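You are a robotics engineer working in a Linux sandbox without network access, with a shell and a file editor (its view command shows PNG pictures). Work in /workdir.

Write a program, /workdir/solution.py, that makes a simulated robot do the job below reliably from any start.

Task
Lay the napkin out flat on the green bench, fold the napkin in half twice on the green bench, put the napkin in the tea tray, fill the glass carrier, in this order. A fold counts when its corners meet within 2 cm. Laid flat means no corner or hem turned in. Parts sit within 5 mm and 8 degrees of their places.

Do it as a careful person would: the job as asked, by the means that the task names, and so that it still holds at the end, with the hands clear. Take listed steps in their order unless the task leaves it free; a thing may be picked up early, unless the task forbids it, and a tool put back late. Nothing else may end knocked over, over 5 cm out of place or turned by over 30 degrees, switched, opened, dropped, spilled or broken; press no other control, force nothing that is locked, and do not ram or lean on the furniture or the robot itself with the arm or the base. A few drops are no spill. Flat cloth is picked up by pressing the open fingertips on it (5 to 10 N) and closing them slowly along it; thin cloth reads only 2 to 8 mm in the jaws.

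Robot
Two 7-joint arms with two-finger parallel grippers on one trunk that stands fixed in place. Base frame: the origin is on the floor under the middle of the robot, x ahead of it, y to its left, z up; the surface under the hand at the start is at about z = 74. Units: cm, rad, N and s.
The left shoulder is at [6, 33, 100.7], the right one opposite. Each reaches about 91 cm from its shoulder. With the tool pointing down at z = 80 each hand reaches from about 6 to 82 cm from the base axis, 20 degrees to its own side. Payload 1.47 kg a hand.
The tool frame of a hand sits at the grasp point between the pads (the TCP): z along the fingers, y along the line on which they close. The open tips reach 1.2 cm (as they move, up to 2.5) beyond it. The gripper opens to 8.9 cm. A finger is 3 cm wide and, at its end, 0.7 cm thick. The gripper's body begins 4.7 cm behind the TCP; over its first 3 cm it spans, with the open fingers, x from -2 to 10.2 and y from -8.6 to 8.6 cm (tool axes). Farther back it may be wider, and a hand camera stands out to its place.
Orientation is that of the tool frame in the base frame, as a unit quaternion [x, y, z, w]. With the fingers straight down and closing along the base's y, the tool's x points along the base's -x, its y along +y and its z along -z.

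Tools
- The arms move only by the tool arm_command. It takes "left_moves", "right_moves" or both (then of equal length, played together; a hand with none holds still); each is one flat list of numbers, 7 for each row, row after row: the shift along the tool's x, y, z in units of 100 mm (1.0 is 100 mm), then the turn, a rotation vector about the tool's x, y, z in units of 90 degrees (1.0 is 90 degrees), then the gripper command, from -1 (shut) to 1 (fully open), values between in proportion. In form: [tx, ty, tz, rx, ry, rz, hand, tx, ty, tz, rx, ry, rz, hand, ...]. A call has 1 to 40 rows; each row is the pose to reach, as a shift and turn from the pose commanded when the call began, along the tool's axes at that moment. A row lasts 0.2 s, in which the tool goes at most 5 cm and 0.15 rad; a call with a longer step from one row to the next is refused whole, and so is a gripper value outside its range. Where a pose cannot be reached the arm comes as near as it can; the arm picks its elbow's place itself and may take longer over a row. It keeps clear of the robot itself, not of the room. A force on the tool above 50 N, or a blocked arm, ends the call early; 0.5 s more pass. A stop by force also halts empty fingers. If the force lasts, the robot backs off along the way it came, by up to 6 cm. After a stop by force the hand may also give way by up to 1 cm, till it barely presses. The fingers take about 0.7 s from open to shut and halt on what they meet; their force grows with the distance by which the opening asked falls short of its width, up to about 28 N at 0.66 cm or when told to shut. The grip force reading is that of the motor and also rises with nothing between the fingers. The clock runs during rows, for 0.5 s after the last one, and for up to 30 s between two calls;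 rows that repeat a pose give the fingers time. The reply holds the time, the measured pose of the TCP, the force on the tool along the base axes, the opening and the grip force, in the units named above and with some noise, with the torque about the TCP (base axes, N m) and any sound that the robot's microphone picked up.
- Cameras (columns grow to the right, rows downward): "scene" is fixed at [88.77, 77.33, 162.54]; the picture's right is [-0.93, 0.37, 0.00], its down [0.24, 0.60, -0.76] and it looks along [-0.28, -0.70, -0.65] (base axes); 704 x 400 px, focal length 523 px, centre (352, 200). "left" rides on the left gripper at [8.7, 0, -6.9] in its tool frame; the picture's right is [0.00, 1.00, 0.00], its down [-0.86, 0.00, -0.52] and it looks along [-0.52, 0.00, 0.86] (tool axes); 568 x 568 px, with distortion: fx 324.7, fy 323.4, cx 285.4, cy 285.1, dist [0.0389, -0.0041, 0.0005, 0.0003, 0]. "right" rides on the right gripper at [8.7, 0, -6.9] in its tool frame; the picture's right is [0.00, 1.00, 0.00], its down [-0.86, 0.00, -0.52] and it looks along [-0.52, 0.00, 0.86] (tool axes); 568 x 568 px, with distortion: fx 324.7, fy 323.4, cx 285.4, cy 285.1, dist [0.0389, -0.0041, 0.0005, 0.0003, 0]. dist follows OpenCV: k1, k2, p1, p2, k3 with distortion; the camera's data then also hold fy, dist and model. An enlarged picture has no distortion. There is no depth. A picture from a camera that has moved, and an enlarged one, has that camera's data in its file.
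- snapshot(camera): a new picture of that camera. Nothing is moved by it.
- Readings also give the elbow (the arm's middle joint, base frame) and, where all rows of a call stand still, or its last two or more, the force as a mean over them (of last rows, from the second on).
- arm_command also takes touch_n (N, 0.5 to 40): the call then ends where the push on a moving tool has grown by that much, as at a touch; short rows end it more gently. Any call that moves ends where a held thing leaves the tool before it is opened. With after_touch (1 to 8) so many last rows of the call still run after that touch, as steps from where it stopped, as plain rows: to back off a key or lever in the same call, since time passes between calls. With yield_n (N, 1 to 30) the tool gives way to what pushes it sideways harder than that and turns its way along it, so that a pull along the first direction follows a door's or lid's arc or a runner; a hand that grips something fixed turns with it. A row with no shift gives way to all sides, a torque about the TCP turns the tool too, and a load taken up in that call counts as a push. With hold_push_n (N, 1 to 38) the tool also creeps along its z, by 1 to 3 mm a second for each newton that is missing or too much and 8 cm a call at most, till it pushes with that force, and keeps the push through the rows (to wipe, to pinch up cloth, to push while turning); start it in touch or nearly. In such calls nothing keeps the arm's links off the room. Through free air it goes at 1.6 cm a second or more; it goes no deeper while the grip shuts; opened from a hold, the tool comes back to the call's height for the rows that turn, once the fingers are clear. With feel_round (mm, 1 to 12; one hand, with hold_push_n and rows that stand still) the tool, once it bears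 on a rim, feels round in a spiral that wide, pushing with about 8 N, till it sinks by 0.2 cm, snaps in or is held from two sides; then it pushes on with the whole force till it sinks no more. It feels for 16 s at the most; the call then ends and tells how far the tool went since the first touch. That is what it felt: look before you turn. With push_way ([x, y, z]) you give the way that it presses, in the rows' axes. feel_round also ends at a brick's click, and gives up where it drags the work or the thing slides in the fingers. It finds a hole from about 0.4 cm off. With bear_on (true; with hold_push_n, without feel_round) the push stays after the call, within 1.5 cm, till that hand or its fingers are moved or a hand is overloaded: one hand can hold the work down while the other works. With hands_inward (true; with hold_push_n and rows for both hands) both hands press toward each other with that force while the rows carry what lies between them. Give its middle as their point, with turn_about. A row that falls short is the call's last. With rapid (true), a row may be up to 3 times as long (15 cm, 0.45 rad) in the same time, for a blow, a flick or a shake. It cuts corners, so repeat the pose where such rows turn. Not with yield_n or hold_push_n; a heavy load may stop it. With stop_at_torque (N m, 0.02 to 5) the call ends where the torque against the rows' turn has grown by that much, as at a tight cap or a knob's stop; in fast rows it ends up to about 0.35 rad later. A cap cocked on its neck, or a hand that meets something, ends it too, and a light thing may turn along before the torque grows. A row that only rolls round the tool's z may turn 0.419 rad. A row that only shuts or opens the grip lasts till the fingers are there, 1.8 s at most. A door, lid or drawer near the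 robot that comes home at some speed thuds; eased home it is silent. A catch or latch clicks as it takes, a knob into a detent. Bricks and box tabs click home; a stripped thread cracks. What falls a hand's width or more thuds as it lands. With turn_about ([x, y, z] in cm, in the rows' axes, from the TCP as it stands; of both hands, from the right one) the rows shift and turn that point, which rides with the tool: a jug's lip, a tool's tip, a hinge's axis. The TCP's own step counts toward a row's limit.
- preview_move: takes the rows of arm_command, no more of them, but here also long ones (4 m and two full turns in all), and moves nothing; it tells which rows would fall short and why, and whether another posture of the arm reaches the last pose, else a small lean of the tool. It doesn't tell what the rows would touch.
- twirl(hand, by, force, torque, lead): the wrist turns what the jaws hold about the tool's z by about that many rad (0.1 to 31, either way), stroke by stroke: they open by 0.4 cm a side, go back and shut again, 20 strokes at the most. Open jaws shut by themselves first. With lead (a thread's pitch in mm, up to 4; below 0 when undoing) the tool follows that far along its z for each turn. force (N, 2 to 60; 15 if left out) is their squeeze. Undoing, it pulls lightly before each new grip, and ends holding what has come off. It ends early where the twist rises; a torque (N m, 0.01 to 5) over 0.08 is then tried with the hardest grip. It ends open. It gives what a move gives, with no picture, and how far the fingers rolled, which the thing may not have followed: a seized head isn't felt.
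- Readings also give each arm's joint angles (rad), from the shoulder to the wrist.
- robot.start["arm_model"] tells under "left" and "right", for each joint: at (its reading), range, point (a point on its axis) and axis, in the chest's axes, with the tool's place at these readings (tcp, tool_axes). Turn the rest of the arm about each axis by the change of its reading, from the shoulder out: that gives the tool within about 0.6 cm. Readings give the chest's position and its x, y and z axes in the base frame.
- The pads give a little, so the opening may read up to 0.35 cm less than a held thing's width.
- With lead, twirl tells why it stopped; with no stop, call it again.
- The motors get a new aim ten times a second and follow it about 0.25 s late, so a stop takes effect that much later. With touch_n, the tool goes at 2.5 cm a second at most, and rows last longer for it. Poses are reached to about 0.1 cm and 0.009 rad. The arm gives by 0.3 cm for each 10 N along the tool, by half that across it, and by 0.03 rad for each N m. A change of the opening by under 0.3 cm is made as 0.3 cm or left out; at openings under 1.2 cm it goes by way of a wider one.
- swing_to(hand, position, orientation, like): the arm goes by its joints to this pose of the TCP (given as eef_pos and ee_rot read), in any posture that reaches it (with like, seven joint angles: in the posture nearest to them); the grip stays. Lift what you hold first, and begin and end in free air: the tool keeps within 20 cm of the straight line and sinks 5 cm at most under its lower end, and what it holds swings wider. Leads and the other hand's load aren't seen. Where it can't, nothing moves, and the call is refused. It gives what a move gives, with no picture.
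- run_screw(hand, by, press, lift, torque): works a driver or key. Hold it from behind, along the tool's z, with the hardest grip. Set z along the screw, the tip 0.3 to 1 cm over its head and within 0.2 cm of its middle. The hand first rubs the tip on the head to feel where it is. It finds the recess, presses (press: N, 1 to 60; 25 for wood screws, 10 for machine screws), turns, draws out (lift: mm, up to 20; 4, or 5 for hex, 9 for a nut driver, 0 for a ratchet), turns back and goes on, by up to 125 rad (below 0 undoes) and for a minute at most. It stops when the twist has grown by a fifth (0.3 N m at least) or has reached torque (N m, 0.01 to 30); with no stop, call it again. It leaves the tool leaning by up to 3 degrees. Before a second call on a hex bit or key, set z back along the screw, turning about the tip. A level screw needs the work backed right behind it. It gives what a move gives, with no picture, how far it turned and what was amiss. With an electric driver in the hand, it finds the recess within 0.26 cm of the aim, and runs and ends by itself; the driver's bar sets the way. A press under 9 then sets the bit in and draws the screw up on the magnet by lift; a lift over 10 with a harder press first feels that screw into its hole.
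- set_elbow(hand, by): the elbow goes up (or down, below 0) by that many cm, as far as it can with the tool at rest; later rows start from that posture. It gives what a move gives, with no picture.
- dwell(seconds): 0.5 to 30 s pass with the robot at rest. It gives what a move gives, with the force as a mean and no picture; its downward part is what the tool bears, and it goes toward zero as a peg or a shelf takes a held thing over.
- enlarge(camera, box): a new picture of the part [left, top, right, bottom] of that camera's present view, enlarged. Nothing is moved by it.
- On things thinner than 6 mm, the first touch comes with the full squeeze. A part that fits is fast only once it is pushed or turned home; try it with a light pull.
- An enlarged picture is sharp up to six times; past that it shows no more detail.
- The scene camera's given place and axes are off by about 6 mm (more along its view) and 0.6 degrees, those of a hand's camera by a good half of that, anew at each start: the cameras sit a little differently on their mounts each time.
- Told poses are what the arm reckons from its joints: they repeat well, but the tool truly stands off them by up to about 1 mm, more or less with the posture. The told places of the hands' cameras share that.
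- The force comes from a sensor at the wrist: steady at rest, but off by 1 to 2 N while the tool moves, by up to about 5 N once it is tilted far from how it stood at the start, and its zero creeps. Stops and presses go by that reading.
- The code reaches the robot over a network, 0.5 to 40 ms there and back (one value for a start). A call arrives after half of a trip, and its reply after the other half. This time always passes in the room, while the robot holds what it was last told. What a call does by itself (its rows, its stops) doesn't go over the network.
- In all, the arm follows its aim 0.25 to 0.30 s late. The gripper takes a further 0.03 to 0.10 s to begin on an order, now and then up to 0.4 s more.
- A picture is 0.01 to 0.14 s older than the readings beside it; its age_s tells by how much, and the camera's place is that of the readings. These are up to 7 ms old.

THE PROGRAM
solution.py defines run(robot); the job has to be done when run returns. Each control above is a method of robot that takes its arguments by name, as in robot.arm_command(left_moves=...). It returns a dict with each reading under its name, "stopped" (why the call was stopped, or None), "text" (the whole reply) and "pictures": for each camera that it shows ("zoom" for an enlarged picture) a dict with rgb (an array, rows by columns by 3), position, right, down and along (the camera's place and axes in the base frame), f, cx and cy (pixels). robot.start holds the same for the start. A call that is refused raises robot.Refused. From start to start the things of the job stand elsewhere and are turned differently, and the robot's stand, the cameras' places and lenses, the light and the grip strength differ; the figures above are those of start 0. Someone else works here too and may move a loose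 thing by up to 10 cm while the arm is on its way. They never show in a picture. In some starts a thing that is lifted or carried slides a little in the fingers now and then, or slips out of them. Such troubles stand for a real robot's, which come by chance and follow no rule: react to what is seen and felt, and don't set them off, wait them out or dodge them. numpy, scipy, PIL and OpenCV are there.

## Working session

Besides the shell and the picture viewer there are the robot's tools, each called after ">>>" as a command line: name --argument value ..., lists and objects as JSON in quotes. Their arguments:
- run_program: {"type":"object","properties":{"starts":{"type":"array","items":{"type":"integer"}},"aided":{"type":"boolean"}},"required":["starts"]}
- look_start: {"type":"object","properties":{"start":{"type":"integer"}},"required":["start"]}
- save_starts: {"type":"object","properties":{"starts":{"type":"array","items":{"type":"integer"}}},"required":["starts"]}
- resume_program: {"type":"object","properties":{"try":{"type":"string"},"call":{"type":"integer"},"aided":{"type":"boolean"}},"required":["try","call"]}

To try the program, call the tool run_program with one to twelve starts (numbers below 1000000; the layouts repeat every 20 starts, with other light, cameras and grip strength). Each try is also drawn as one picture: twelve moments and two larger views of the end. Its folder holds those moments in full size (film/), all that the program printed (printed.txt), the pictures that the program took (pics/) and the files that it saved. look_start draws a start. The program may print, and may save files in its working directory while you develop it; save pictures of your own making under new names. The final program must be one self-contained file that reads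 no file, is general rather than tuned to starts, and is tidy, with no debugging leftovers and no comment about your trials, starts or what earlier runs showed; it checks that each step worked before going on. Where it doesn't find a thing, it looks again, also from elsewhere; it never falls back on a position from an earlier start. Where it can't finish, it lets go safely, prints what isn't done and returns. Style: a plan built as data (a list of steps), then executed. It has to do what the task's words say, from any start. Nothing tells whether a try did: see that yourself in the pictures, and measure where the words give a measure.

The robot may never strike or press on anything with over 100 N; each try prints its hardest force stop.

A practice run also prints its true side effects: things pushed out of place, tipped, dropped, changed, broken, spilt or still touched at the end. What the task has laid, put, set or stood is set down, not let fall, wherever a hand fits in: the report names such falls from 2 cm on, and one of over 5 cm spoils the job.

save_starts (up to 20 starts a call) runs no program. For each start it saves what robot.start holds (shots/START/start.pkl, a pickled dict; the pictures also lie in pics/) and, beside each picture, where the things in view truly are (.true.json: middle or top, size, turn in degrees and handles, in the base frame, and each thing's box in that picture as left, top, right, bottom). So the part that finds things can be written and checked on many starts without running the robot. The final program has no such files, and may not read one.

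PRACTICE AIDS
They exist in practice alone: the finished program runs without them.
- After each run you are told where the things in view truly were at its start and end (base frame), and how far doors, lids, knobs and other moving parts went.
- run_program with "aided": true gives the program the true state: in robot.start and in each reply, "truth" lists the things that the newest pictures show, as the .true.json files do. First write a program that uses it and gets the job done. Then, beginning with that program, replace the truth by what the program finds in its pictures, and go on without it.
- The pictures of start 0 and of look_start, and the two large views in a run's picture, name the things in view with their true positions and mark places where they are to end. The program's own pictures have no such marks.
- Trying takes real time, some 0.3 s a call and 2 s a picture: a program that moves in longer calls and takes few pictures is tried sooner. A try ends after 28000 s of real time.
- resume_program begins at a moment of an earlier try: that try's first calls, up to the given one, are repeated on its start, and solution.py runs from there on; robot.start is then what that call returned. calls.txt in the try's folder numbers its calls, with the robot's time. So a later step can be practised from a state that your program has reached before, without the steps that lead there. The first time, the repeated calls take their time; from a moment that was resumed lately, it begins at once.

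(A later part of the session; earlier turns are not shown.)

```bash
cd /workdir && cat parts/p9_fold.py parts/pa_glasses.py dev/x7.py dev/dbg.py dev/build.py dev/short.py dev/sheet.py dev/draw.py dev/ed.py dev/stock.py
```

```text
# ---------------------------------------------------------------- folding the napkin and moving it
class Folder:
    """Folds the napkin by lifting it at its middle line and drawing it down with both halves trailing."""

    def __init__(self, arms, bench):
        self.arms, self.bench, self.fingers = arms, bench, Fingers(arms, bench)
        self.way = None             # heading from the napkin's middle to its newest fold

    def pinch(self, spots, opening, push):
        """Pinch with hands at spots, each a list of choices (xy, yaw), and lift a little."""
        holds = {hand: next(filter(None, (self.fingers.pressing(hand, xy, yaw, opening) for xy, yaw in choices)), None)
                 for hand, choices in spots.items()}
        if None in holds.values() or not self.fingers.approach(holds):
            raise Failure("there is no room to pinch the napkin")
        if len(self.fingers.pinch(holds, push)) < len(holds):
            raise Failure("the pinch did not take")
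        return holds

    def carry(self, *stops, step):
        if self.arms.move(*stops, step=step) or not all(self.arms.holds(hand) for hand in stops[0]):
            raise Failure("the napkin slipped from the fingers or caught on something")

    def drape(self, holds, end, way, run, lean):
        """Let the napkin hang from its pleat, then draw it down toward end, flat enough to sweep the hems back."""
        arms = self.arms
        tips = np.array([hold.pose.tip[:2] for hold in holds.values()])
        half = max(0.0, norm(tips[0] - tips[-1]) / 2 - 0.15) * unit(way - 90)

        def poses(rest, height, lean=0.0):
            return {hand: tips_pose(hand, end - rest * unit(way) + side * half, height,
                                    hold.pose.yaw + wrap(way + 90 - hold.pose.yaw, 180), 0.0, -lean * unit(way))
                    for (hand, hold), side in zip(holds.items(), (1, -1))}

        self.carry({hand: leant_to_reach(hand, arms.pose(hand).over(18)) for hand in holds},
                   poses(run, 19), step=3.5)
        trace_gaps("   hung run %.0f way %.0f" % (run, way))  # DBG
        self.carry(poses(run - 1, EXP["high"]), poses(12, 12), poses(0, 0.6, lean), step=2.0)
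        self.let_go(holds, way, BENCH)

    def let_go(self, hands, way, surface):
        """Open the jaws a little and draw them off forward, which lays the fold over."""
        poses = {hand: self.arms.pose(hand) for hand in hands}
        opened = {hand: pose.but(grip=3.0).over(0.35, surface).tip_at(pose.tip[:2]) for hand, pose in poses.items()}
        off = {hand: pose.but(xy=pose.xy + 2.2 * unit(way), z=pose.z + 1.7) for hand, pose in opened.items()}
        self.arms.move({**opened, "rows": 3}, {**off, "step": 1.0},
                       {hand: pose.but(z=pose.z + 5) for hand, pose in off.items()})
        self.way = way
        self.bench.napkin = np.mean([pose.tip[:2] for pose in poses.values()], 0) - NAPKIN / 4 * unit(way)

    def places(self, points, rows):
        """Where points of the top layer lie, as the mean of two opposite views."""
        weaves = [cloth.weave for cloth in self.bench.see_both_ways()]
        trace("   weaves", [w and (w.rows, w.crossings, w.at((0, 0))) for w in weaves])  # DBG
        weaves = [weave for weave in weaves if weave and np.allclose(weave.rows, rows, rtol=0, atol=(rows[0] < 10, 0))]
        if not weaves:
            raise Failure("the napkin does not lie smooth")
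        return np.mean([weave.at(points) for weave in weaves], 0)

    def fold_once(self):
        insides = (2.5, 3.5, 4.5)
        places = self.places([[[(ahead, side * (NAPKIN / 2 - inside)) for ahead in (-3, 0, 3)]
                               for inside in insides] for side in (1, -1)], (10, 10))
        holds = self.pinch({hand: [(middle, heading(far - near) + turn) for near, middle, far in choices]
                            for hand, choices, turn in zip(HANDS, places, (90, 270))}, EXP["open1"], 7)
        centre, turn = self.bench.free_spot()
        self.drape(holds, centre - 12 * unit(turn), turn + 180, 30, 8)
        trace_fold("fold1", self.bench.see_napkin(height=36, z=BENCH + 0.4), self.way)  # DBG

    def fold_again(self):
        right, middle, left = self.places([(0.5, -3), (0.5, 0), (0.5, 3)], (5, 10))
        holds = self.pinch({"right": [(middle, heading(left - right) + 90)]}, EXP["open2"], 9)
        self.drape(holds, *self.runway(), 30)
        trace_fold("fold2", self.bench.see_napkin(height=30, z=BENCH + 0.6), self.way)  # DBG

    def runway(self):
        """The end, heading and length of a free drag that points at the tray, square to it if that can be."""
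        tray, posts = self.bench.tray, self.bench.posts()
        square_on, runs = wrap(tray[2], 90) - 90, []
        for way, run in itertools.product(square_on + np.arange(-45, 46, 3), range(18, 33, 2)):
            end = tray[:2] - 19.5 * unit(way)
            swept = (end - np.linspace(0, run + 2, 12)[:, None, None] * unit(way)
                     + np.linspace(-9, 9, 5)[:, None] * unit(way + 90)).reshape(-1, 2)
            if ((norm(swept[:, None] - posts[:, :2]) > posts[:, 2]).all() and swept[:, 0].min() > self.bench.front
                    and within_reach("right", tips_pose("right", end - run * unit(way), 19, way + 270))):
                runs.append((abs(way - square_on) / 2 - run, end, way, run))
        if not runs:
            raise Failure("there is no room for the second fold")
        return min(runs, key=lambda entry: entry[0])[1:]

    def put_in_tray(self):
        """Take the folded napkin by its fold and draw it over the rim, low, so that its layers stay together."""
        frames = [cloth.frame(self.way) for cloth in self.bench.see_both_ways(32, BENCH + 0.6)]
        middle, turn, size = (np.mean(values, 0) for values in zip(*frames))
        holds = self.pinch({"right": [(middle + (size[0] / 2 - inside) * unit(turn), turn + 270)
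                                      for inside in (1.5, 2.2)]}, 6.0, 9)
        tray, pose = self.bench.tray, holds["right"].pose
        way = turn + wrap(tray[2] - turn, 90)

        def at(ahead, height, lean=0.0):
            return {"right": tips_pose("right", tray[:2] + ahead * unit(way), height, pose.yaw + way - turn, 0.0,
                                       -lean * unit(way))}

        self.carry({"right": pose.but(grip=0.0, xy=pose.xy + 2 * unit(turn)).over(5.5)},
                   at(-12, 5.5), at(1, 5.2), at(5.5, 1.1, 25), step=2.0)
        self.let_go(holds, way, TRAY_FLOOR)
        self.bench.napkin = tray[:2]
        trace_fold("tray", self.bench.see_napkin(height=30, z=TRAY_FLOOR + 0.6), self.way)  # DBG


# ---------------------------------------------------------------- filling the carrier
GRIP_HEIGHT = GLASS_RIM - 0.6       # height of the TCP when it holds a standing glass
SEAT = 0.4                          # a glass stands this much higher in the carrier
CARRY = GRIP_HEIGHT + 18.0          # at this height the glass is clear of the carrier's handle


class Loader:
    """Stands the glasses in the rings of the carrier."""

    def __init__(self, arms, bench):
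        self.arms, self.bench = arms, bench
        self.taken = None           # the hand that has a glass, and its pose where it took it

    def grip_pose(self, hand, xy, lean, opening, posts, liked):
        """The cheapest pose round a glass at xy, with its price; it is inf if there is none."""
        best = (np.inf, None)
        for yaw in bearing(hand, xy) + np.arange(30, 331, 6):
            pose = Pose(*xy, GRIP_HEIGHT + abs(lean) / 18, yaw, *(lean * unit(yaw)), opening)
            if within_reach(hand, pose) and within_reach(hand, pose.but(z=pose.z + 6)):
                room = clearance(pose.but(z=pose.z + SEAT), posts)
                price = 3 * max(0.0, 1.2 - room) + abs(yaw - liked) / 200 + norm(xy - SHOULDER[hand][:2]) / 50
                if room > 0.15 and price < best[0]:
                    best = (price, pose)
        return best

    def choose(self):
        """The hand, glass and ring for the next move, and the poses at the glass and at the ring."""
        bench, rings = self.bench, ring_places(self.bench.carrier)
        ring = max(set(range(4)) - bench.filled, key=lambda ring: rings[ring][0])
        for lean, hand in itertools.product((0, -6, 6, -12, 12, -18, 18, -24, 24), HANDS):
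            price, place = self.grip_pose(hand, rings[ring], lean, 6.3, bench.posts(), 180)
            if place is not None:
                price, pick, glass = min(((*self.grip_pose(hand, glass, lean, 7.2, bench.posts(glass), place.yaw),
                                           glass) for glass in bench.glasses), key=lambda entry: entry[0])
                if pick is not None:
                    return hand, glass, ring, pick, place
        raise Failure("no glass and ring are both in reach")

    def load_glass(self):
        hand, glass, ring, pick, place = self.choose()
        trace("glass", hand, glass, ring, pick.numbers, place.numbers)  # DBG
        self.take(hand, glass, pick)
        self.stand(hand, ring, place)

    def over(self, hand, pose):
        return leant_to_reach(hand, pose.but(z=CARRY))

    def lower(self, hand, pose, touch):
        """Go straight down to a pose till something is felt. Returns how far above it the hand stopped."""
        self.arms.move({hand: pose.but(z=pose.z + 6)}, {hand: pose}, step=1.0, touch_n=touch)
        return self.arms.pose(hand).z - pose.z

    def rise(self, hand):
        pose = self.arms.pose(hand)
        self.arms.move({hand: pose.but(z=max(pose.z, GRIP_HEIGHT + 6))}, {hand: self.over(hand, pose)}, step=2.5)

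    def take(self, hand, glass, pose):
        """Look at a glass with the hand turned as it will grip it, so that the camera's errors cancel; lift it."""
        arms, bench = self.arms, self.bench
        seen = find_glasses(bench.view(hand, glass, 30, [pose.yaw, 180]), glass, 8)
        trace("   seen", seen)  # DBG
        if not any(norm(place - glass) < 1.2 for place in seen):
            raise Moved("a glass is no longer where it stood")
        pose = pose.but(xy=min(seen, key=lambda place: norm(place - glass)))
        if not arms.travel({hand: self.over(hand, pose)}) or self.lower(hand, pose, 4) > 0.4:
            raise Failure("the hand did not get round the glass")
        arms.move({hand: pose.but(grip=0.0)})
        self.taken = hand, pose
        trace("   gripped", arms.width(hand), arms.pose(hand).z)  # DBG
        if not 4.7 < arms.width(hand) < 5.9:
            raise Failure("the glass was not gripped")
        bench.glasses = [other for other in bench.glasses if other is not glass]
        self.rise(hand)

    def check_grip(self, hand):
        trace("   carrying", self.arms.width(hand), self.arms.force(hand))  # DBG
        if self.arms.width(hand) < 4.5:
            raise Failure("a glass slipped from the fingers")

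    def stand(self, hand, ring, pose):
        """Lower the glass into a ring till it stands on the carrier's floor, and let it go."""
        arms, bench = self.arms, self.bench
        self.check_grip(hand)
        carrier = find_carrier(bench.view(hand, bench.carrier[:2], 35, [pose.yaw, 180]), bench.carrier[:2], 20)
        trace("   carrier", carrier)  # DBG
        if carrier is None or not bench.note_carrier(carrier):
            raise Moved("the carrier is no longer where it stood")
        pose = pose.but(xy=ring_places(bench.carrier)[ring], z=pose.z + SEAT - 0.6, grip=0.0)
        if not arms.travel({hand: self.over(hand, pose)}):
            raise Failure("the hand did not get over the carrier")
        short = self.lower(hand, pose, 3)
        trace("   lowered", short, arms.force(hand), arms.pose(hand).xy - pose.xy)  # DBG
        self.check_grip(hand)
        if short > 2.8:
            raise Failure("a glass did not go into its ring")
        self.release(hand)
        bench.filled.add(ring)

    def release(self, hand):
        self.arms.move({hand: self.arms.pose(hand).but(grip=6.3), "rows": 3})
        self.taken = None
        self.rise(hand)

    def give_up(self):
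        """Stand a glass that is still held back where it came from."""
        if self.taken:
            hand, pose = self.taken
            if self.arms.holds(hand) and self.arms.pose(hand).z > pose.z + 0.5:
                self.rise(hand)
                pose = pose.but(z=pose.z - 0.5, grip=0.0)
                self.arms.travel({hand: self.over(hand, pose)})
                self.lower(hand, pose, 3)
            self.release(hand)


import os
EXP=dict(stray=1.1,tries=24,until=400,flings=2,high=17.5,open1=4.8,open2=8.2)
def run(robot):
    v=int(os.getcwd().split('start')[-1]); robot=Spy(robot)
    arms=Arms(robot); bench=Bench(arms); S=Spreader(arms,bench); F=Folder(arms,bench); loader=Loader(arms,bench); known=False
    plan=[S.lay_flat,F.fold_once,F.fold_again,F.put_in_tray]; i=0; fails=0
    while fails<8 and not (i==0 and DBG['t']>EXP['until']):
        try:
            if not known: bench.survey(); known=True
            plan[i](); trace('DONE',plan[i].__name__); i=(i+1)%4
            if i==0 and DBG['t']>EXP['until']-130: break
        except Failure as e:
            trace('FAIL',plan[i].__name__,e); fails+=1; S.fingers.give_up()
            if isinstance(e,Moved): known=False
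            else: i=0
    for k in range(7 if v%3==0 else 0):
        try:
            if not known: bench.survey(); known=True
            if len(bench.filled)==4: break
            loader.load_glass()
        except Failure as e:
            trace('FAIL',e); loader.give_up(); known=False
    if v%3==0: bench.view('left',bench.carrier[:2],30,[180])
import time as _time, pickle as _pickle
np.set_printoptions(precision=2,suppress=True,linewidth=220)
_T0=_time.time(); DBG={'n':0,'robot':None,'truth':None,'t':0,'call':0}
def trace(*a):
    import re
    line=' '.join(['%.0f'%DBG['t']]+[str(v) for v in a])
    line=re.sub(r'np.float\d+\(([^)]*)\)',r'\1',line).replace('array(','').replace('])',']').replace("'",'')
    line=re.sub(r'(\d\.\d\d)\d+',r'\1',re.sub(r' +',' ',line)).replace('[ ','[').replace(' ,',',').replace(' ]',']')
    with open('log.txt','a') as f: print(line,file=f)
def truth(name='napkin'):
    return [t for t in DBG['truth'] or [] if t['name']==name]
def own():
    t=truth(); return np.array(t[0]['own_corners']) if t else None
def trace_move(arms,goal):
    r=arms.reading; DBG['t']=r['time_s']
    odd=[l[:200] for l in r['text'].split('\n') if 'short' in l or 'sound' in l]
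    with open('moves.txt','a') as f:
        print(DBG['call'],'%.1f'%r['time_s'],'real %.0f'%(_time.time()-_T0),*[f"{h[0]} {arms.pose(h).numbers[:6].round(1)} w{arms.width(h)} F{r[h+'_wrist_force']} J{np.degrees(r[h+'_joint angles']).round().astype(int)}" for h in goal],r['stopped'] or '',*odd,file=f)
    if odd or r['stopped']: trace('   !!',(r['stopped'] or '')[:90],*odd,*[g.numbers for g in goal.values()])
def trace_truth(tag):
    t=truth()
    if t: trace(tag,'call',DBG['call'],'truth',t[0]['own_corners'],t[0]['lies_open'],t[0]['top_z'])
def save(im,tag):
    DBG['n']+=1; cv2.putText(im,'%d %s t%.0f c%d'%(DBG['n'],tag,DBG['t'],DBG['call']),(4,im.shape[0]-6),0,0.5,(255,255,255),1,cv2.LINE_AA); cv2.imwrite('d%02d_%s.jpg'%(DBG['n'],tag),im)
def trace_cloth(c,tag='top',extra=()):
    save(draw_cloth(c,truth=own(),extra=extra),tag)
    if tag=='top': trace_truth('   seen area %.0f whole %s'%(c.area,c.found and c.whole))
class Spy:
    def __init__(s,robot): s._r=robot; s.Refused=robot.Refused; s.start=robot.start; DBG['truth']=robot.start.get('truth'); DBG['t']=robot.start.get('time_s',0)
    def __getattr__(s,k):
        def call(**kw):
            DBG['call']+=1
            o=getattr(s._r,k)(**kw)
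            if o.get('truth'):
                names={t['name'] for t in o['truth']}
                for t in o['truth']:
                    old=[u for u in DBG.setdefault('seen',[]) if u['name']==t['name']]
                    if t['name']!='napkin' and 'centre' in t and not any(norm(np.subtract(u['centre'],t['centre']))<0.7 for u in old):
                        if len(old)>=(4 if 'glass' == t['name'][-5:] else 1) and t['centre'][2]<81: trace('   MOVED',t['name'],t['centre'],t.get('tilt'),'call',DBG['call'])
                        DBG['seen'].append(t)
                DBG['truth']=o['truth']+[t for t in DBG['truth'] or [] if t['name'] not in names]
            return o
        return call
def trace_gaps(tag):
    C=own()
    if C is None: return
    D=norm(C[:,None]-C)
    trace(tag,'call',DBG['call'],C.tolist(),truth()[0]['lies_open'],truth()[0]['top_z'],'pairs',np.sort(D[np.triu_indices(4,1)])[[0,1,5]])
def trace_fold(tag,c,way):
    trace_gaps(tag); trace('   frame',*c.frame(way),'area %.3f'%(c.area/NAPKIN**2),'mid',[t['centre'] for t in truth()])
    save(draw_cloth(Cloth(Map(c.chart.view,c.centre,20 if tag=='fold1' else 14,c.chart.z,cell=0.08 if tag=='fold1' else 0.056)),tips=[],truth=own()),tag)
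def dump_state(s,c):
    b=s.bench
    _pickle.dump(dict(picture={**c.chart.view.picture,'rgb':None,'jpg':cv2.imencode('.png',c.chart.view.picture['rgb'])[1]},mounts=s.arms.mounts,reading={k:v for k,v in s.arms.reading.items() if k!='pictures'},grip=s.arms.grip,
        bench=(b.napkin,b.tray,b.carrier,b.glasses,b.front),held={h:(k.pose.numbers,vars(k.tip),k.way) for h,k in s.held.items()},more=(s.failed,s.used,s.repeats,s.flings)),open('state%02d.pkl'%DBG['n'],'wb'))
import sys,glob,re
# build.py final | build.py dev [extra.py]
src=''.join(open(f).read() for f in sorted(glob.glob('/workdir/parts/p*.py')))
if sys.argv[1]=='final':
    src='\n'.join(l for l in src.split('\n') if not l.endswith('# DBG')).rstrip()+'\n'
else:
    src+=open('/workdir/dev/draw.py').read()+open('/workdir/dev/dbg.py').read()+''.join(open(f).read() for f in sys.argv[2:])
compile(src,'s','exec'); open('/workdir/solution.py','w').write(src); print(len(src.split('\n')),'lines')
import sys,re
run=sys.argv[1]
for s in sys.argv[2].split(','):
    out=[]
    for l in open(f'/workdir/runs/{run}_start{s}/log.txt'):
        t=l.split()[0]; w=l.split()
        if ' seen area' in l: out.append('['+(l.split(']] ')[-1].split()[0] if ']]' in l else '?')+']')
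        elif ' holds ' in l: out.append('h%.0f/%s/%s'%(float(w[2]),w[3].split('.')[0],w[4][0]))
        elif 'lifted' in l: out.append(l.split('lifted ')[1].strip().replace(' ','').replace('0.','.')[1:-1])
        elif 'taut' in l: out.append('t%.0f'%float(w[2]))
        elif ' kite ' in l: out.append('K')
        elif w[1] in('fold1','fold2','tray'): out.append(w[1].upper()+l.split('pairs')[1].strip())
        elif ' weave ' in l: out.append('W%.1f'%max(map(float,re.findall(r'\d+\.\d*',l.split('corners')[1]))))
        elif '!!' in l and 'changed by as much' not in l: out.append('!!('+l.split('!!')[1].strip()[:70]+')')
        elif 'DONE lay' in l or 'FAIL' in l or 'refused' in l or 'no route' in l: out.append('<'+l.strip()[:70]+'>')
    print(s+':',' '.join(out))
import glob,sys,cv2,numpy as np
# sheet.py run starts(comma) n scale [tag] [first]
run,starts,n,sc=sys.argv[1],sys.argv[2].split(','),int(sys.argv[3]),float(sys.argv[4]); tag=sys.argv[5] if len(sys.argv)>5 else 'top'; first=int(sys.argv[6]) if len(sys.argv)>6 else 1
rows=[]; W=int(560*sc)
for s in starts:
    fs=sorted(glob.glob(f'/workdir/runs/{run}_start{s}/d*_{tag}*.jpg'))[first:][:n]
    ims=[cv2.resize(cv2.imread(f),(W,W),interpolation=cv2.INTER_AREA) for f in fs]
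    ims+=[np.zeros((W,W,3),np.uint8)]*(n-len(ims)); r=np.hstack(ims); cv2.putText(r,str(s),(3,16),0,0.6,(0,255,255),2); rows.append(r)
cv2.imwrite('/workdir/viz/a.jpg',np.vstack(rows))
def draw_cloth(c,tips=None,truth=None,extra=(),scale=1.0):
    m=c.chart; im=np.ascontiguousarray(m.rgb[:,:,::-1].clip(0,255).astype(np.uint8))
    px=lambda p:tuple(int(round(v)) for v in (np.asarray(p)[:2]-m.origin)/m.cell)
    if c.found:
        for p in c.outline[::8]: cv2.circle(im,px(p),1,(255,255,0),-1)
        for t in (c.tips() if tips is None else tips):
            col=(0,255,0) if t.is_corner else (0,0,255)
            cv2.circle(im,px(t.xy),4,col,1)
            if t.match>0: cv2.putText(im,'%.2f/%d'%(t.match,sum(t.stripes)),px(t.xy+2.2*unit(t.outward)-[2,0]),0,0.45,col,1,cv2.LINE_AA)
    for p in (truth if truth is not None else []): cv2.drawMarker(im,px(p),(255,0,255),cv2.MARKER_TILTED_CROSS,9,2)
    for p in extra: cv2.drawMarker(im,px(p),(0,255,255),cv2.MARKER_CROSS,11,1)
    return im
def sub(f,a,b):
    f='/workdir/'+f; s=open(f).read(); assert s.count(a)==1,(f,s.count(a),a); open(f,'w').write(s.replace(a,b))
def cut(f,a,b,new):
    f='/workdir/'+f; s=open(f).read(); assert s.count(a)==1,(f,s.count(a),a); i=s.index(a); j=s.index(b,i) if b else len(s); open(f,'w').write(s[:i]+new+s[j:])
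STOCK={"0": [0.24, -0.14, 0.0, 0.37, -0.22, -0.48, -0.19, 0.3, 0.19, 0.24, 0.08, 0.11, 0.03, 53.13, -53.65, -26.92, 59.87, 10.23, -3.51, 46.34, 1.32, 38.1, 14.97, 46.3, 10.11, 37.13, 4.17, 29.1], "1": [0.43, 0.15, -0.12, -0.14, 0.01, 0.05, -0.13, 0.01, -0.38, -0.01, -0.07, -0.11, 0.01, 53.29, -45.69, 5.15, 61.24, 14.49, 2.24, 46.0, 8.94, 37.96, 19.64, 48.33, 19.37, 36.87, 6.44, 29.63], "2": [-0.2, 0.29, -0.02, -0.34, -0.18, -0.2, 0.1, 0.19, -0.43, -0.03, -0.17, -0.5, 0.02, 45.52, -46.57, 22.55, 56.74, 14.52, 4.78, 43.36, 7.16, 33.94, 17.1, 43.73, 18.67, 32.22, 6.22, 22.88], "3": [-0.24, 0.25, -0.46, -0.49, 0.41, 0.34, 0.29, -0.02, 0.39, 0.04, -0.2, -0.49, 0.04, 42.59, -53.94, 5.01, 51.84, 7.28, 5.08, 28.52, 3.21, 27.85, 12.59, 39.34, 14.57, 36.74, 4.63, 18.94], "4": [0.1, 0.19, -0.1, -0.05, -0.02, -0.1, 0.13, 0.01, -0.01, 0.0, -0.09, 0.02, 0.01, 48.62, -57.82, -6.44, 56.35, 4.55, -33.92, 30.44, -2.59, 40.11, 0.42, 42.26, 9.82, 33.43, 9.25, 24.18], "5": [-0.4, -0.2, -0.0, 0.36, -0.44, 0.16, 0.05, 0.32, -0.31, -0.12, 0.15, -0.07, 0.02, 47.19, -49.95, 0.52, 54.39, 12.63, -2.86, 34.77, 9.87, 42.73, 9.97, 34.72, 17.79, 42.18, 19.04, 24.74], "6": [-0.11, 0.08, -0.06, -0.04, 0.05, 0.68, 0.5, -0.23, -0.05, -0.06, -0.16, 0.73, 0.03, 49.94, -63.33, 21.99, 60.61, -3.25, 10.75, 36.92, 1.48, 38.76, -6.9, 47.57, -5.1, 47.55, 4.24, 29.39], "7": [-0.14, -0.2, 0.03, 0.1, -0.04, 0.49, -0.3, 0.56, 0.03, -0.03, 0.17, -0.09, 0.02, 42.02, -59.69, -15.83, 49.63, 2.25, -8.52, 36.27, -7.2, 27.38, 3.41, 35.94, 3.1, 28.02, -7.39, 19.36], "8": [0.05, -0.34, -0.09, 0.1, -0.66, 0.09, 0.12, 0.26, 0.39, 0.21, -0.04, -0.33, 0.04, 40.55, -49.59, 1.69, 51.6, 6.31, -18.02, 26.77, 14.06, 36.35, 1.59, 38.04, 12.98, 26.87, 2.38, 19.54], "9": [-0.4, -0.21, 0.37, 0.59, -0.0, 0.04, -0.0, 0.22, 0.45, -0.11, -0.06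, -0.37, 0.03, 42.26, -54.13, 0.78, 51.36, 2.49, 35.5, 36.66, 0.14, 29.31, 10.07, 37.54, 7.56, 25.86, -1.58, 19.11], "10": [0.04, 0.1, -0.36, 0.01, -0.09, -0.49, 0.25, 0.18, 0.31, 0.16, -0.27, -0.28, 0.02, 50.83, -46.62, 13.24, 57.3, 11.7, 27.39, 32.24, 8.58, 41.72, 7.48, 31.89, 17.71, 43.24, 19.69, 23.65], "11": [-0.02, -0.07, -0.12, -0.32, -0.13, 0.23, 0.2, -0.01, -0.14, 0.03, -0.01, 0.25, 0.02, 52.75, -48.99, 17.5, 61.03, 7.82, -4.08, 36.53, 4.3, 39.31, 13.3, 48.99, 11.97, 48.05, 4.01, 29.98]}
def cached_survey(bench,v):
    n=np.array(STOCK[str(v)]); bench.arms.mounts={'left':n[:6],'right':n[6:12]}
    bench.tray,bench.carrier,bench.glasses,bench.front=n[13:16],n[16:19],list(n[19:-1].reshape(-1,2)),n[-1]
    bench.napkin=own()[:,:2].mean(0)+(3,1)
```

```bash
cd /workdir && cat parts/p4_things.py; ls; ls runs | tail -40
```

```text
# ---------------------------------------------------------------- tray, glasses and carrier in a picture
def edge_points(chart, mask, beside):
    """Points on the edge of a mask, only where it borders on the mask `beside`."""
    edge = mask & ~ndimage.binary_erosion(mask) | ~mask & ndimage.binary_dilation(mask)
    return chart.grid[edge & (chart.distance(beside) < 0.35) & (chart.distance(~chart.seen) > 0.5)]


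def bare_bench(chart):
    return ((chart.blur(chart.pale, 0.1) < 0.05) & (chart.blur(chart.blue, 0.1) < 0.12)
            & (chart.light > -0.9) & chart.seen)


def fit_outline(distance, points, guesses):
    """The pose (x, y, turn) that puts most points on an outline, and which points these are."""
    guess = min(guesses, key=lambda pose: np.minimum(np.abs(distance(pose, points[::5])), 1).sum())
    for slack in (0.4, 0.08):
        guess = optimize.least_squares(distance, guess, args=(points,), loss="cauchy",
                                       f_scale=slack, x_scale=(1, 1, 8), max_nfev=30).x
    return np.array([*guess[:2], wrap(guess[2], 90)]), np.abs(distance(guess, points)) < 0.2


def find_tray(view, near, half=40.0):
    """The tray's pose (x, y, turn), or None."""
    def blue_patch(chart):
        mask = (chart.blur(chart.blue - chart.red, 0.1) > 0.36) & chart.seen
        mask = ndimage.binary_opening(mask, iterations=2)
        return largest_patch(mask, mask)

    def distance(pose, points):
        foot, scale = chart.lifted(pose[:2], BENCH)
        rim = square_distance(points, pose[:2], pose[2], TRAY_HALF - TRAY_ROUND)
        base = square_distance(points, foot, pose[2], (TRAY_BASE - TRAY_ROUND) * scale)
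        return np.minimum(rim, base) - TRAY_ROUND

    chart = Map(view, near, half, TRAY_RIM, cell=0.25)
    mask = blue_patch(chart)
    if mask.sum() * chart.cell ** 2 < 150:
        return None
    chart = Map(view, chart.grid[mask].mean(0), 24, TRAY_RIM)
    mask = blue_patch(chart)
    points = edge_points(chart, mask, bare_bench(chart))
    if len(points) < 900:
        return None
    centre, _, turn = cv2.minAreaRect(chart.grid[mask].astype(np.float32))
    pose, fitting = fit_outline(distance, points, [np.array([*centre, turn])])
    return pose if fitting.mean() > 0.6 else None


def find_glasses(view, near, half=25.0):
    """The places of the glasses that stand on the bench, the clearest first."""
    chart = Map(view, near, half, GLASS_RIM)
    pale = chart.blur(chart.pale, 0.1)
    solid = ((chart.blur(pale, 0.15) > 0.082) | (chart.blur(chart.blue, 0.15) > 0.15)
             | (chart.light < -0.9) | ~chart.seen)
    clear = chart.distance(solid) > 0.35
    radius = norm(np.stack(np.mgrid[-34:35, -34:35], -1)) * chart.cell - GLASS_RADIUS
    inside, outside = ((np.abs(radius - side) < 0.2).astype(np.float32) for side in (-0.25, 0.25))
    response = cv2.filter2D(np.clip(pale, -0.03, 0.05), -1,
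                            inside / inside.sum() - outside / outside.sum())
    peaks = (response == ndimage.maximum_filter(response, 21)) & (response > 0.005)
    shifts = np.stack(np.mgrid[-6:7, -6:7], -1).reshape(-1, 2)
    found = []
    for centre in chart.grid[peaks & (chart.blur(solid, 1.3) < 0.4)]:
        ways = unit(np.arange(0, 360, 5))
        ways = ways[chart.sample(clear, centre + (GLASS_RADIUS + 0.3) * ways) > 0.5]
        if len(ways) < 36:
            continue
        for step in (0.07, 0.015):      # the mouth is paler than the bench round it
            centres = centre + step * shifts
            inner, outer = (chart.sample(pale, centres[:, None] + (GLASS_RADIUS + side) * ways)
                            for side in (-0.15, 0.15))
            contrast = np.tanh((inner - outer) / 0.03).mean(1)
            centre = centres[contrast.argmax()]
        if contrast.max() > 0.38:
            found.append((contrast.max(), centre))
        find_glasses.scores.append((contrast.max(), centre))  # DBG
    glasses = []
    for _, centre in sorted(found, key=lambda entry: -entry[0]):
        if all(norm(centre - other) > 1.8 * GLASS_RADIUS for other in glasses):
            glasses.append(centre)
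    return glasses
find_glasses.scores = []  # DBG


def ring_places(carrier):
    return carrier[:2] + RING_OFFSET * unit(carrier[2] + np.array([45.0, 135.0, 225.0, 315.0]))


def find_carrier(view, near, half=25.0):
    """The carrier's pose (x, y, turn), or None."""
    def steel_in(chart, least):
        tint = chart.blur(chart.red - chart.blue, 0.15)
        return ((chart.blur(chart.pale, 0.05) > least) & (np.abs(tint) < 0.15)
                & (chart.light > -1.0) & chart.seen)

    def distance(pose, points):
        places = ring_places(pose)
        rings, scale = chart.lifted(places, RING_HEIGHT)
        to_rings = np.abs(norm(points[:, None] - rings) - RING_RADIUS * scale) - WIRE * scale
        to_floors = norm(points[:, None] - places) - FLOOR_RADIUS
        return np.minimum(to_rings, to_floors).min(1)

    chart = Map(view, near, half, cell=0.2)
    steel = steel_in(chart, 0.08) & (chart.blur(chart.red, 0.5) < 0.175)
    lump = chart.blur(steel, 3.5) - chart.blur(~bare_bench(chart) & chart.seen, 9.0)
    if lump.max() < 0.2:
        return None
    centre = chart.grid[np.unravel_index(lump.argmax(), lump.shape)]
    chart = Map(view, centre, 15, BENCH + 0.2, cell=0.08)
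    points = edge_points(chart, steel_in(chart, 0.06), bare_bench(chart))
    points = points[norm(points - centre) < 11.5]
    if len(points) < 400:
        return None
    guesses = [np.array([*(centre + shift), turn]) for turn in range(0, 90, 10)
               for shift in itertools.product(np.arange(-3, 3.1, 0.75), repeat=2)]
    pose, fitting = fit_outline(distance, points, guesses)
    mouths, scale = chart.lifted(ring_places(pose), GLASS_RIM)
    on_glass = norm(points[:, None] - mouths).min(1) < (GLASS_RADIUS + 0.4) * scale
    find_carrier.last = (chart, points, fitting.mean(), fitting[fitting | ~on_glass].mean())  # DBG
    return pose if fitting.mean() > 0.42 and fitting[fitting | ~on_glass].mean() > 0.7 else None


def landmarks(view, near):
    """Points of the tray, the carrier and the glasses that a view shows."""
    points = [at_height(glass, GLASS_RIM) for glass in find_glasses(view, near, 35)]
    carrier, tray = find_carrier(view, near, 35), find_tray(view, near)
    if carrier is not None:
        points += list(at_height(ring_places(carrier), (BENCH + RING_HEIGHT) / 2))
    if tray is not None:
        points += list(at_height(square(tray[:2], tray[2], TRAY_HALF), TRAY_RIM))
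    return np.reshape(points, (-1, 3))


def calibrate(sightings):
    """The errors of both hand cameras that make sightings (hand, view, landmarks) agree."""
    points = np.vstack([marks for _, _, marks in sightings])
    same = ((norm(points[:, None] - points) < 2.8) & (points[:, None, 2] == points[:, 2])).astype(float)
    same /= same.sum(1, keepdims=True)

    def disagreement(errors):
        mounts = dict(zip(HANDS, errors.reshape(2, 6)))
        places = []
        for hand, view, marks in sightings:
            true = View(view.picture, mounts[hand])
            rays = (marks - view.place) @ view.axes.T @ true.axes
            places.append(true.place + rays * (marks[:, 2:] - true.place[2]) / rays[:, 2:])
        places = np.vstack(places)[:, :2]
        return np.r_[(places - same @ places).ravel() / 0.06, errors / 0.4]

    errors = optimize.least_squares(disagreement, np.zeros(12), loss="soft_l1", f_scale=1.5).x
    calibrate.rms = 0.06 * np.sqrt(np.mean(disagreement(errors)[:-12] ** 2))  # DBG
    return dict(zip(HANDS, errors.reshape(2, 6)))


dev
parts
parts_v1
parts_v3
parts_v4
parts_v5
pics
runs
shots
solution.py
start0
viz
020_start9
021_start0
021_start1
021_start10
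021_start11
021_start2
021_start3
021_start4
021_start5
021_start6
021_start7
021_start8
021_start9
022_start0
023_start6
024_start10
025_start0
025_start10
025_start12
025_start14
025_start15
025_start17
025_start18
025_start19
025_start4
025_start6
025_start7
025_start9
026_start40
026_start41
026_start42
026_start43
026_start44
026_start45
026_start46
026_start47
026_start48
026_start49
026_start50
026_start51
```

```bash
cd /workdir && ls runs | sed 's/_start.*//' | uniq -c | tr '\n' ' '; echo; for f in e1 e2 e3 e4 e5 e6 e7 x1 x2; do echo "== $f"; cut -c1-220 dev/$f.py; done
```

```text
      1 002       1 003       6 004       1 005       1 006       1 007       1 008       8 009       1 010       6 011       4 012      12 013       1 014       1 015       1 016      12 017       1 018      12 019      12 020      12 021       1 022       1 023       1 024      12 025      12 026 
== e1
def run(robot):
    x=X(robot); x.log('start')
    print(type(robot.start.get('truth')), [k for k in robot.start])
    R=ori(0,-31)
    x.go('right',cam_pose([51,-20,100],R),R); x.log('over')
    print(x.last['text']); print(list(x.last['pictures']))
    p=x.snap('right'); x.log('snap'); print(x.o['text'],list(x.o))
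    x.zoom('right',[120,120,450,450]); x.log('zoom'); print(x.o['text'],{k:v for k,v in x.o['pictures']['zoom'].items() if k!='rgb'},x.o['pictures']['zoom']['rgb'].shape)
    x.go('left',cam_pose([59.7,10.3,106],R),R); p=x.snap('left'); x.zoom('left',[150,150,420,420])
    x.go('left',[45,25,110],ori(0))
    x.go('right',[43.3,-24.6,84],ori(45),G(4.5)); x.snap('right'); x.log('above')
    x.go('right',[43.3,-24.6,78]);
    x.go('right',[43.3,-24.6,75],step=0.5,touch_n=4); x.log('touch'); print(x.last['text'])
    x.snap('right')
    x.go('right',None,None,-1,n=10,hold_push_n=6); x.log('shut'); print(x.last['text'])
    x.snap('right')
    x.go('right',[43.3,-24.6,100]); x.snap('scene'); x.log('lift')
    x.go('right',[48,-22,124]); x.snap('scene'); x.log('lift');x.snap('right')
    p=project(x.last['pictures']['right'],[48,-22,100])
    s=x.snap('scene'); u,v=project(s,[48,-22,100]); x.zoom('scene',[max(0,u-120),max(0,v-120),u+120,v+120]); x.log('end')
== e2
def run(robot):
    x=X(robot); x.log('start')
    c=np.array(x.nap()['centre']); A=x.cs()[1]; ym=c[1]+2
    x.path([{'right':[A[0]+1,A[1]+.6,90,45,0,0,4],'left':[40,c[1]+32,112,90,0,0]},{'right':[N,N,77.5]}],rapid=True)
    x.pinch(['right']); x.log('pinched')
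    x.path([{'right':[N,N,85]},{'right':[c[0],ym,110,90]},{'right':[70,ym,121,90,25,0]},{'n':3},{'right':[70,ym,118]},{'right':[50,ym,98,90,15,0],'step':3},{'right':[32,ym,79,90,0,0],'step':3},{'right':[29,ym,78]}])
    x.snap('scene'); x.log('laid')
    x.go('left',*x.view('left',[52,ym+8,112],270,10),rapid=True); x.snap('left'); x.log('view')
    x.zoom('left',[84,0,484,400])
== e3
def run(robot):
    x=X(robot); x.log('start')
    B=x.cs()[0]; ym=-13
    x.path([{'left':[B[0]-1.0,B[1]-0.3,90,0,0,0,3.5]},{'left':[N,N,79]}],rapid=True)
    x.pinch(['left']); x.log('pinched')
    x.path([{'left':[N,N,92],'right':[N,N,92]},{'left':[50,ym+12,110,90],'right':[50,ym-12,110,90]}]); x.log('up')
    x.path([{'left':[50,ym+22],'right':[50,ym-22]}],step=1,touch_n=2); x.log('taut')
    yl,yr=x.pos('left')[1]-.3,x.pos('right')[1]+.3
    def both(xx,z,lx,w=N,**k): return {'left':[xx,yl,z,N,lx,0,w],'right':[xx,yr,z,N,lx,0,w],**k}
    x.path([both(66,108,30),{'n':3},both(66,104.5,30),both(58,102,30,step=2.5),both(45,90,30,step=2.5),both(33,77.6,30,step=2.5),both(31,77.3,30,step=1)]); x.log('laid'); x.snap('scene'); x.snap('left'); x.snap('right')
    x.path([both(N,N,N,2.5,n=3),both(28.5,79,30,step=1),both(27,92,10)]); x.log('released'); x.snap('scene')
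    x.go('left',40,20,105,rapid=True)
    x.top([48,ym])
== e4
def run(robot):
    x=X(robot); x.log('start'); ym=-13
    yl,yr=x.pos('left')[1]-.4,x.pos('right')[1]+.4
    def both(xx,z,lx,w=N,**k): return {'left':[xx,yl,z,N,lx,0,w],'right':[xx,yr,z,N,lx,0,w],**k}
    x.path([both(70,109,30),{'n':3},both(70,105.5,30),both(62,103,30,step=2.5),both(49,90,30,step=2.5),both(37,77.6,30,step=2.5),both(35,77.0,30,step=1)]); x.log('laid'); x.snap('scene'); x.snap('left'); x.snap('right')
    if x.last['stopped']: return
    x.path([both(N,N,N,2.5,n=3),both(33,79.5,30,step=1),both(34,92,10)]); x.log('released'); x.snap('scene')
    x.go('left',40,20,105,rapid=True)
    x.top([58,ym])
== e5
def run(robot):
    x=X(robot); x.log('start')
    for y,edge,w,inset,n,deep in ((-30.5,66.3,3.5,0.5,6,0.15),(-21,67.3,3.0,1.5,1,0.15),(-12,69.3,2.0,0.8,1,0.1)):
        P('variant',w,inset,n)
        x.path([{'right':[edge-inset,y,84,90,0,0,w],'left':[66,y+14,92,270,0,-40]},{'left':[N,N,82],'right':[N,N,78]}],rapid=True)
        pic=x.snap('left'); T=[edge-inset,y,75.5]
        x.pinch(['right'],deep,n); x.log('pinched',['right']); x.zat('left',pic,T,60)
        x.go('right',N,N,80.5); x.log('lift',['right']); x.zat('left',pic,np.add(T,[0,0,2]),60)
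        x.path([{'right':[N,N,76.9]},{'right':[N,N,N,N,N,N,2.0]},{'right':[N,N,82]}]); x.log('rel',['right']); x.zat('left',pic,T,60)
== e6
def run(robot):
    x=X(robot)
    T=robot.start['truth']; c=np.array(x.nap()['centre']); out={'truth':T,'pics':[]}
    g=c[:2]+[-1,29]
    def grab(h,tag):
        p=x.snap(h); out['pics'].append((h,tag,p,x.st(h))); x.log(tag,[h])
    x.go('right',35,c[1]-25,108,N,rapid=True)
    for off,yaw,H in (([-4,0],45,36),([0,3],135,33),([2,0],200,33),([0,-3],270,36)):
        x.go('left',*x.view('left',[g[0]+off[0],g[1]+off[1],Z0+H],yaw,22),rapid=True); grab('left','glasses')
    x.go('left',30,42,110,135,0,0,rapid=True)
    r=x.st('right')[3]
    for off,yaw,H in (([0,-30],90,42),([0,-5],180,45),([0,12],270,40))[::1 if r<180 else -1]:
        x.go('right',*x.view('right',[c[0]+off[0],c[1]+off[1],Z0+H],yaw,18),rapid=True); grab('right','bench')
    x.go('right',45,-15,100,180,0,0,0,rapid=True); grab('right','shut')
    x.go('left',45,22,102,270,0,-59,rapid=True); grab('left','side')
    x.go('right',45,-15,100,270,0,0,3.5,rapid=True); grab('left','side');grab('right','half')
    pickle.dump(out,open('survey.pkl','wb'))
== e7
def run(robot):
    x=X(robot)
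    def pv(h,*qs):
        o=robot.preview_move(**{h+'_moves':x.rows(h,[np.array(q,float) for q in qs])}); P(h,qs[-1],'->',o['text'][:330].replace('\n',' '),[k for k in o])
    x.path([{'right':[45,-35,100,90,0,0],'left':[40,25,100,90,0,0]}],rapid=True)
    for xx,l in ((33,30),(33,20),(30,20),(30,10),(27,10),(27,0),(24,0)): pv('right',[xx,-34,77,90,l,0,3])
    for xx,l in ((33,30),(30,30),(27,20),(24,0)): pv('left',[xx,0,77,90,l,0,3])
    x.go('right',52,-43,84,90,0,0,3,rapid=True)
    for l in (25,35,45): pv('left',[35,-43,78,90,l*.35,-l*.94,3])
    x.go('right',68,-18,84,90,0,0,3,rapid=True)
    for y in (-5,-12,-18,-24): pv('left',[33,y,78,90,0,0,3])
    x.go('right',33,-18,84,90,0,0,3,rapid=True)
    for y in (-5,-12,-18): pv('left',[62,y,78,90,10,-10,3])
    for y in (-2,-5,-8): pv('left',[33,y,84,270,0,0,3])
    x.log('end'); P(x.last['text'])
== x1
import os
EXP=dict(rows=4,more=0.6,iron=4,slack=0.8,tries=14,until=100,keeper='right',flings=4,twists=[0,70,-70,140])
def run(robot):
    v=int(os.getcwd().split('start')[-1]); robot=Spy(robot)
    EXP.update([dict(),dict(keeper='left',flings=1)][v%2])
    trace(EXP)
    arms=Arms(robot); bench=Bench(arms); nap=Spreader(arms,bench)
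    try:
        cached_survey(bench,v)
        nap.lay_flat(); trace('FLAT')
    except Failure as e: trace('FAIL',e)
== x2
import os
EXP={}
def PRESS(p): return 0
def swivel(arms,h):
    p=arms.pose(h); W=wrist_of(h,p); S=SHOULDER[h]; E=np.array(arms.reading[h+'_elbow'])
    way=(W-S)/norm(W-S); up=np.array([0,0,1.])-way[2]*way; up/=norm(up); side=np.cross(up,way)
    return np.degrees(np.arctan2((E-S)@side,(E-S)@up))
def show(arms,tag,hs=HANDS):
    r=arms.reading; DBG['t']=r['time_s']
    trace(tag,*[f"{h[0]} {arms.pose(h).numbers[:6].round().astype(int)} J{np.degrees(r[h+'_joint angles']).round().astype(int)} sw{swivel(arms,h):.0f}" for h in hs],'SHORT' if 'out of reach' in r['text'] else '')
def swing(arms,h,pose,like):
    try:
        arms.reading=arms.robot.swing_to(hand=h,position=[float(v) for v in pose.place],orientation=[float(v) for v in Rotation.from_matrix(pose.axes).as_quat()],like=[float(v) for v in np.radians(like)])
        show(arms,'swing',[h]); 
    except arms.robot.Refused as e: trace('refused',e)
def run(robot):
    v=int(os.getcwd().split('start')[-1]); robot=Spy(robot); arms=Arms(robot)
    show(arms,'start')
    L=lambda x,y,z,yaw,lx=0,ly=0:Pose(x,y,z,yaw,lx,ly)
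    a={'left':L(45,10,100,90),'right':L(45,-30,100,90)}
    if v==1:
        swing(arms,'left',a['left'],[30,0,0,120,0,70,-60]); trace(arms.reading['text'][:300]); swing(arms,'right',a['right'],[0,0,0,120,0,70,90])
    if v==2:
        swing(arms,'left',a['left'],[-60,30,90,120,-30,70,-60]); swing(arms,'right',a['right'],[-90,30,90,120,-30,70,90])
    if v==3:
        swing(arms,'left',a['left'],[120,30,-90,120,30,70,-60]); swing(arms,'right',a['right'],[90,30,-90,120,30,70,90])
    arms.move(a,fast=True); show(arms,'a')
    for k in range(2):
        for stop in ({'left':L(60,-3,92,160),'right':L(34,-28,92,200)},{'left':L(50,0,115,90,20,-5),'right':L(50,-30,115,90,10)},{'left':L(72,-3,112,90,46,-16),'right':L(73,-33,112,90,26)},
                 {'left':L(52,-3,104,90,20),'right':L(52,-33,104,90,20)},{'left':L(34,-3,90,90,20),'right':L(34,-33,90,90,20)},{'left':L(34,-3,98,90,20),'right':L(34,-33,98,90,20)},{'left':L(38,20,102,90),'right':L(52,-1
            arms.move(stop); show(arms,'')
```

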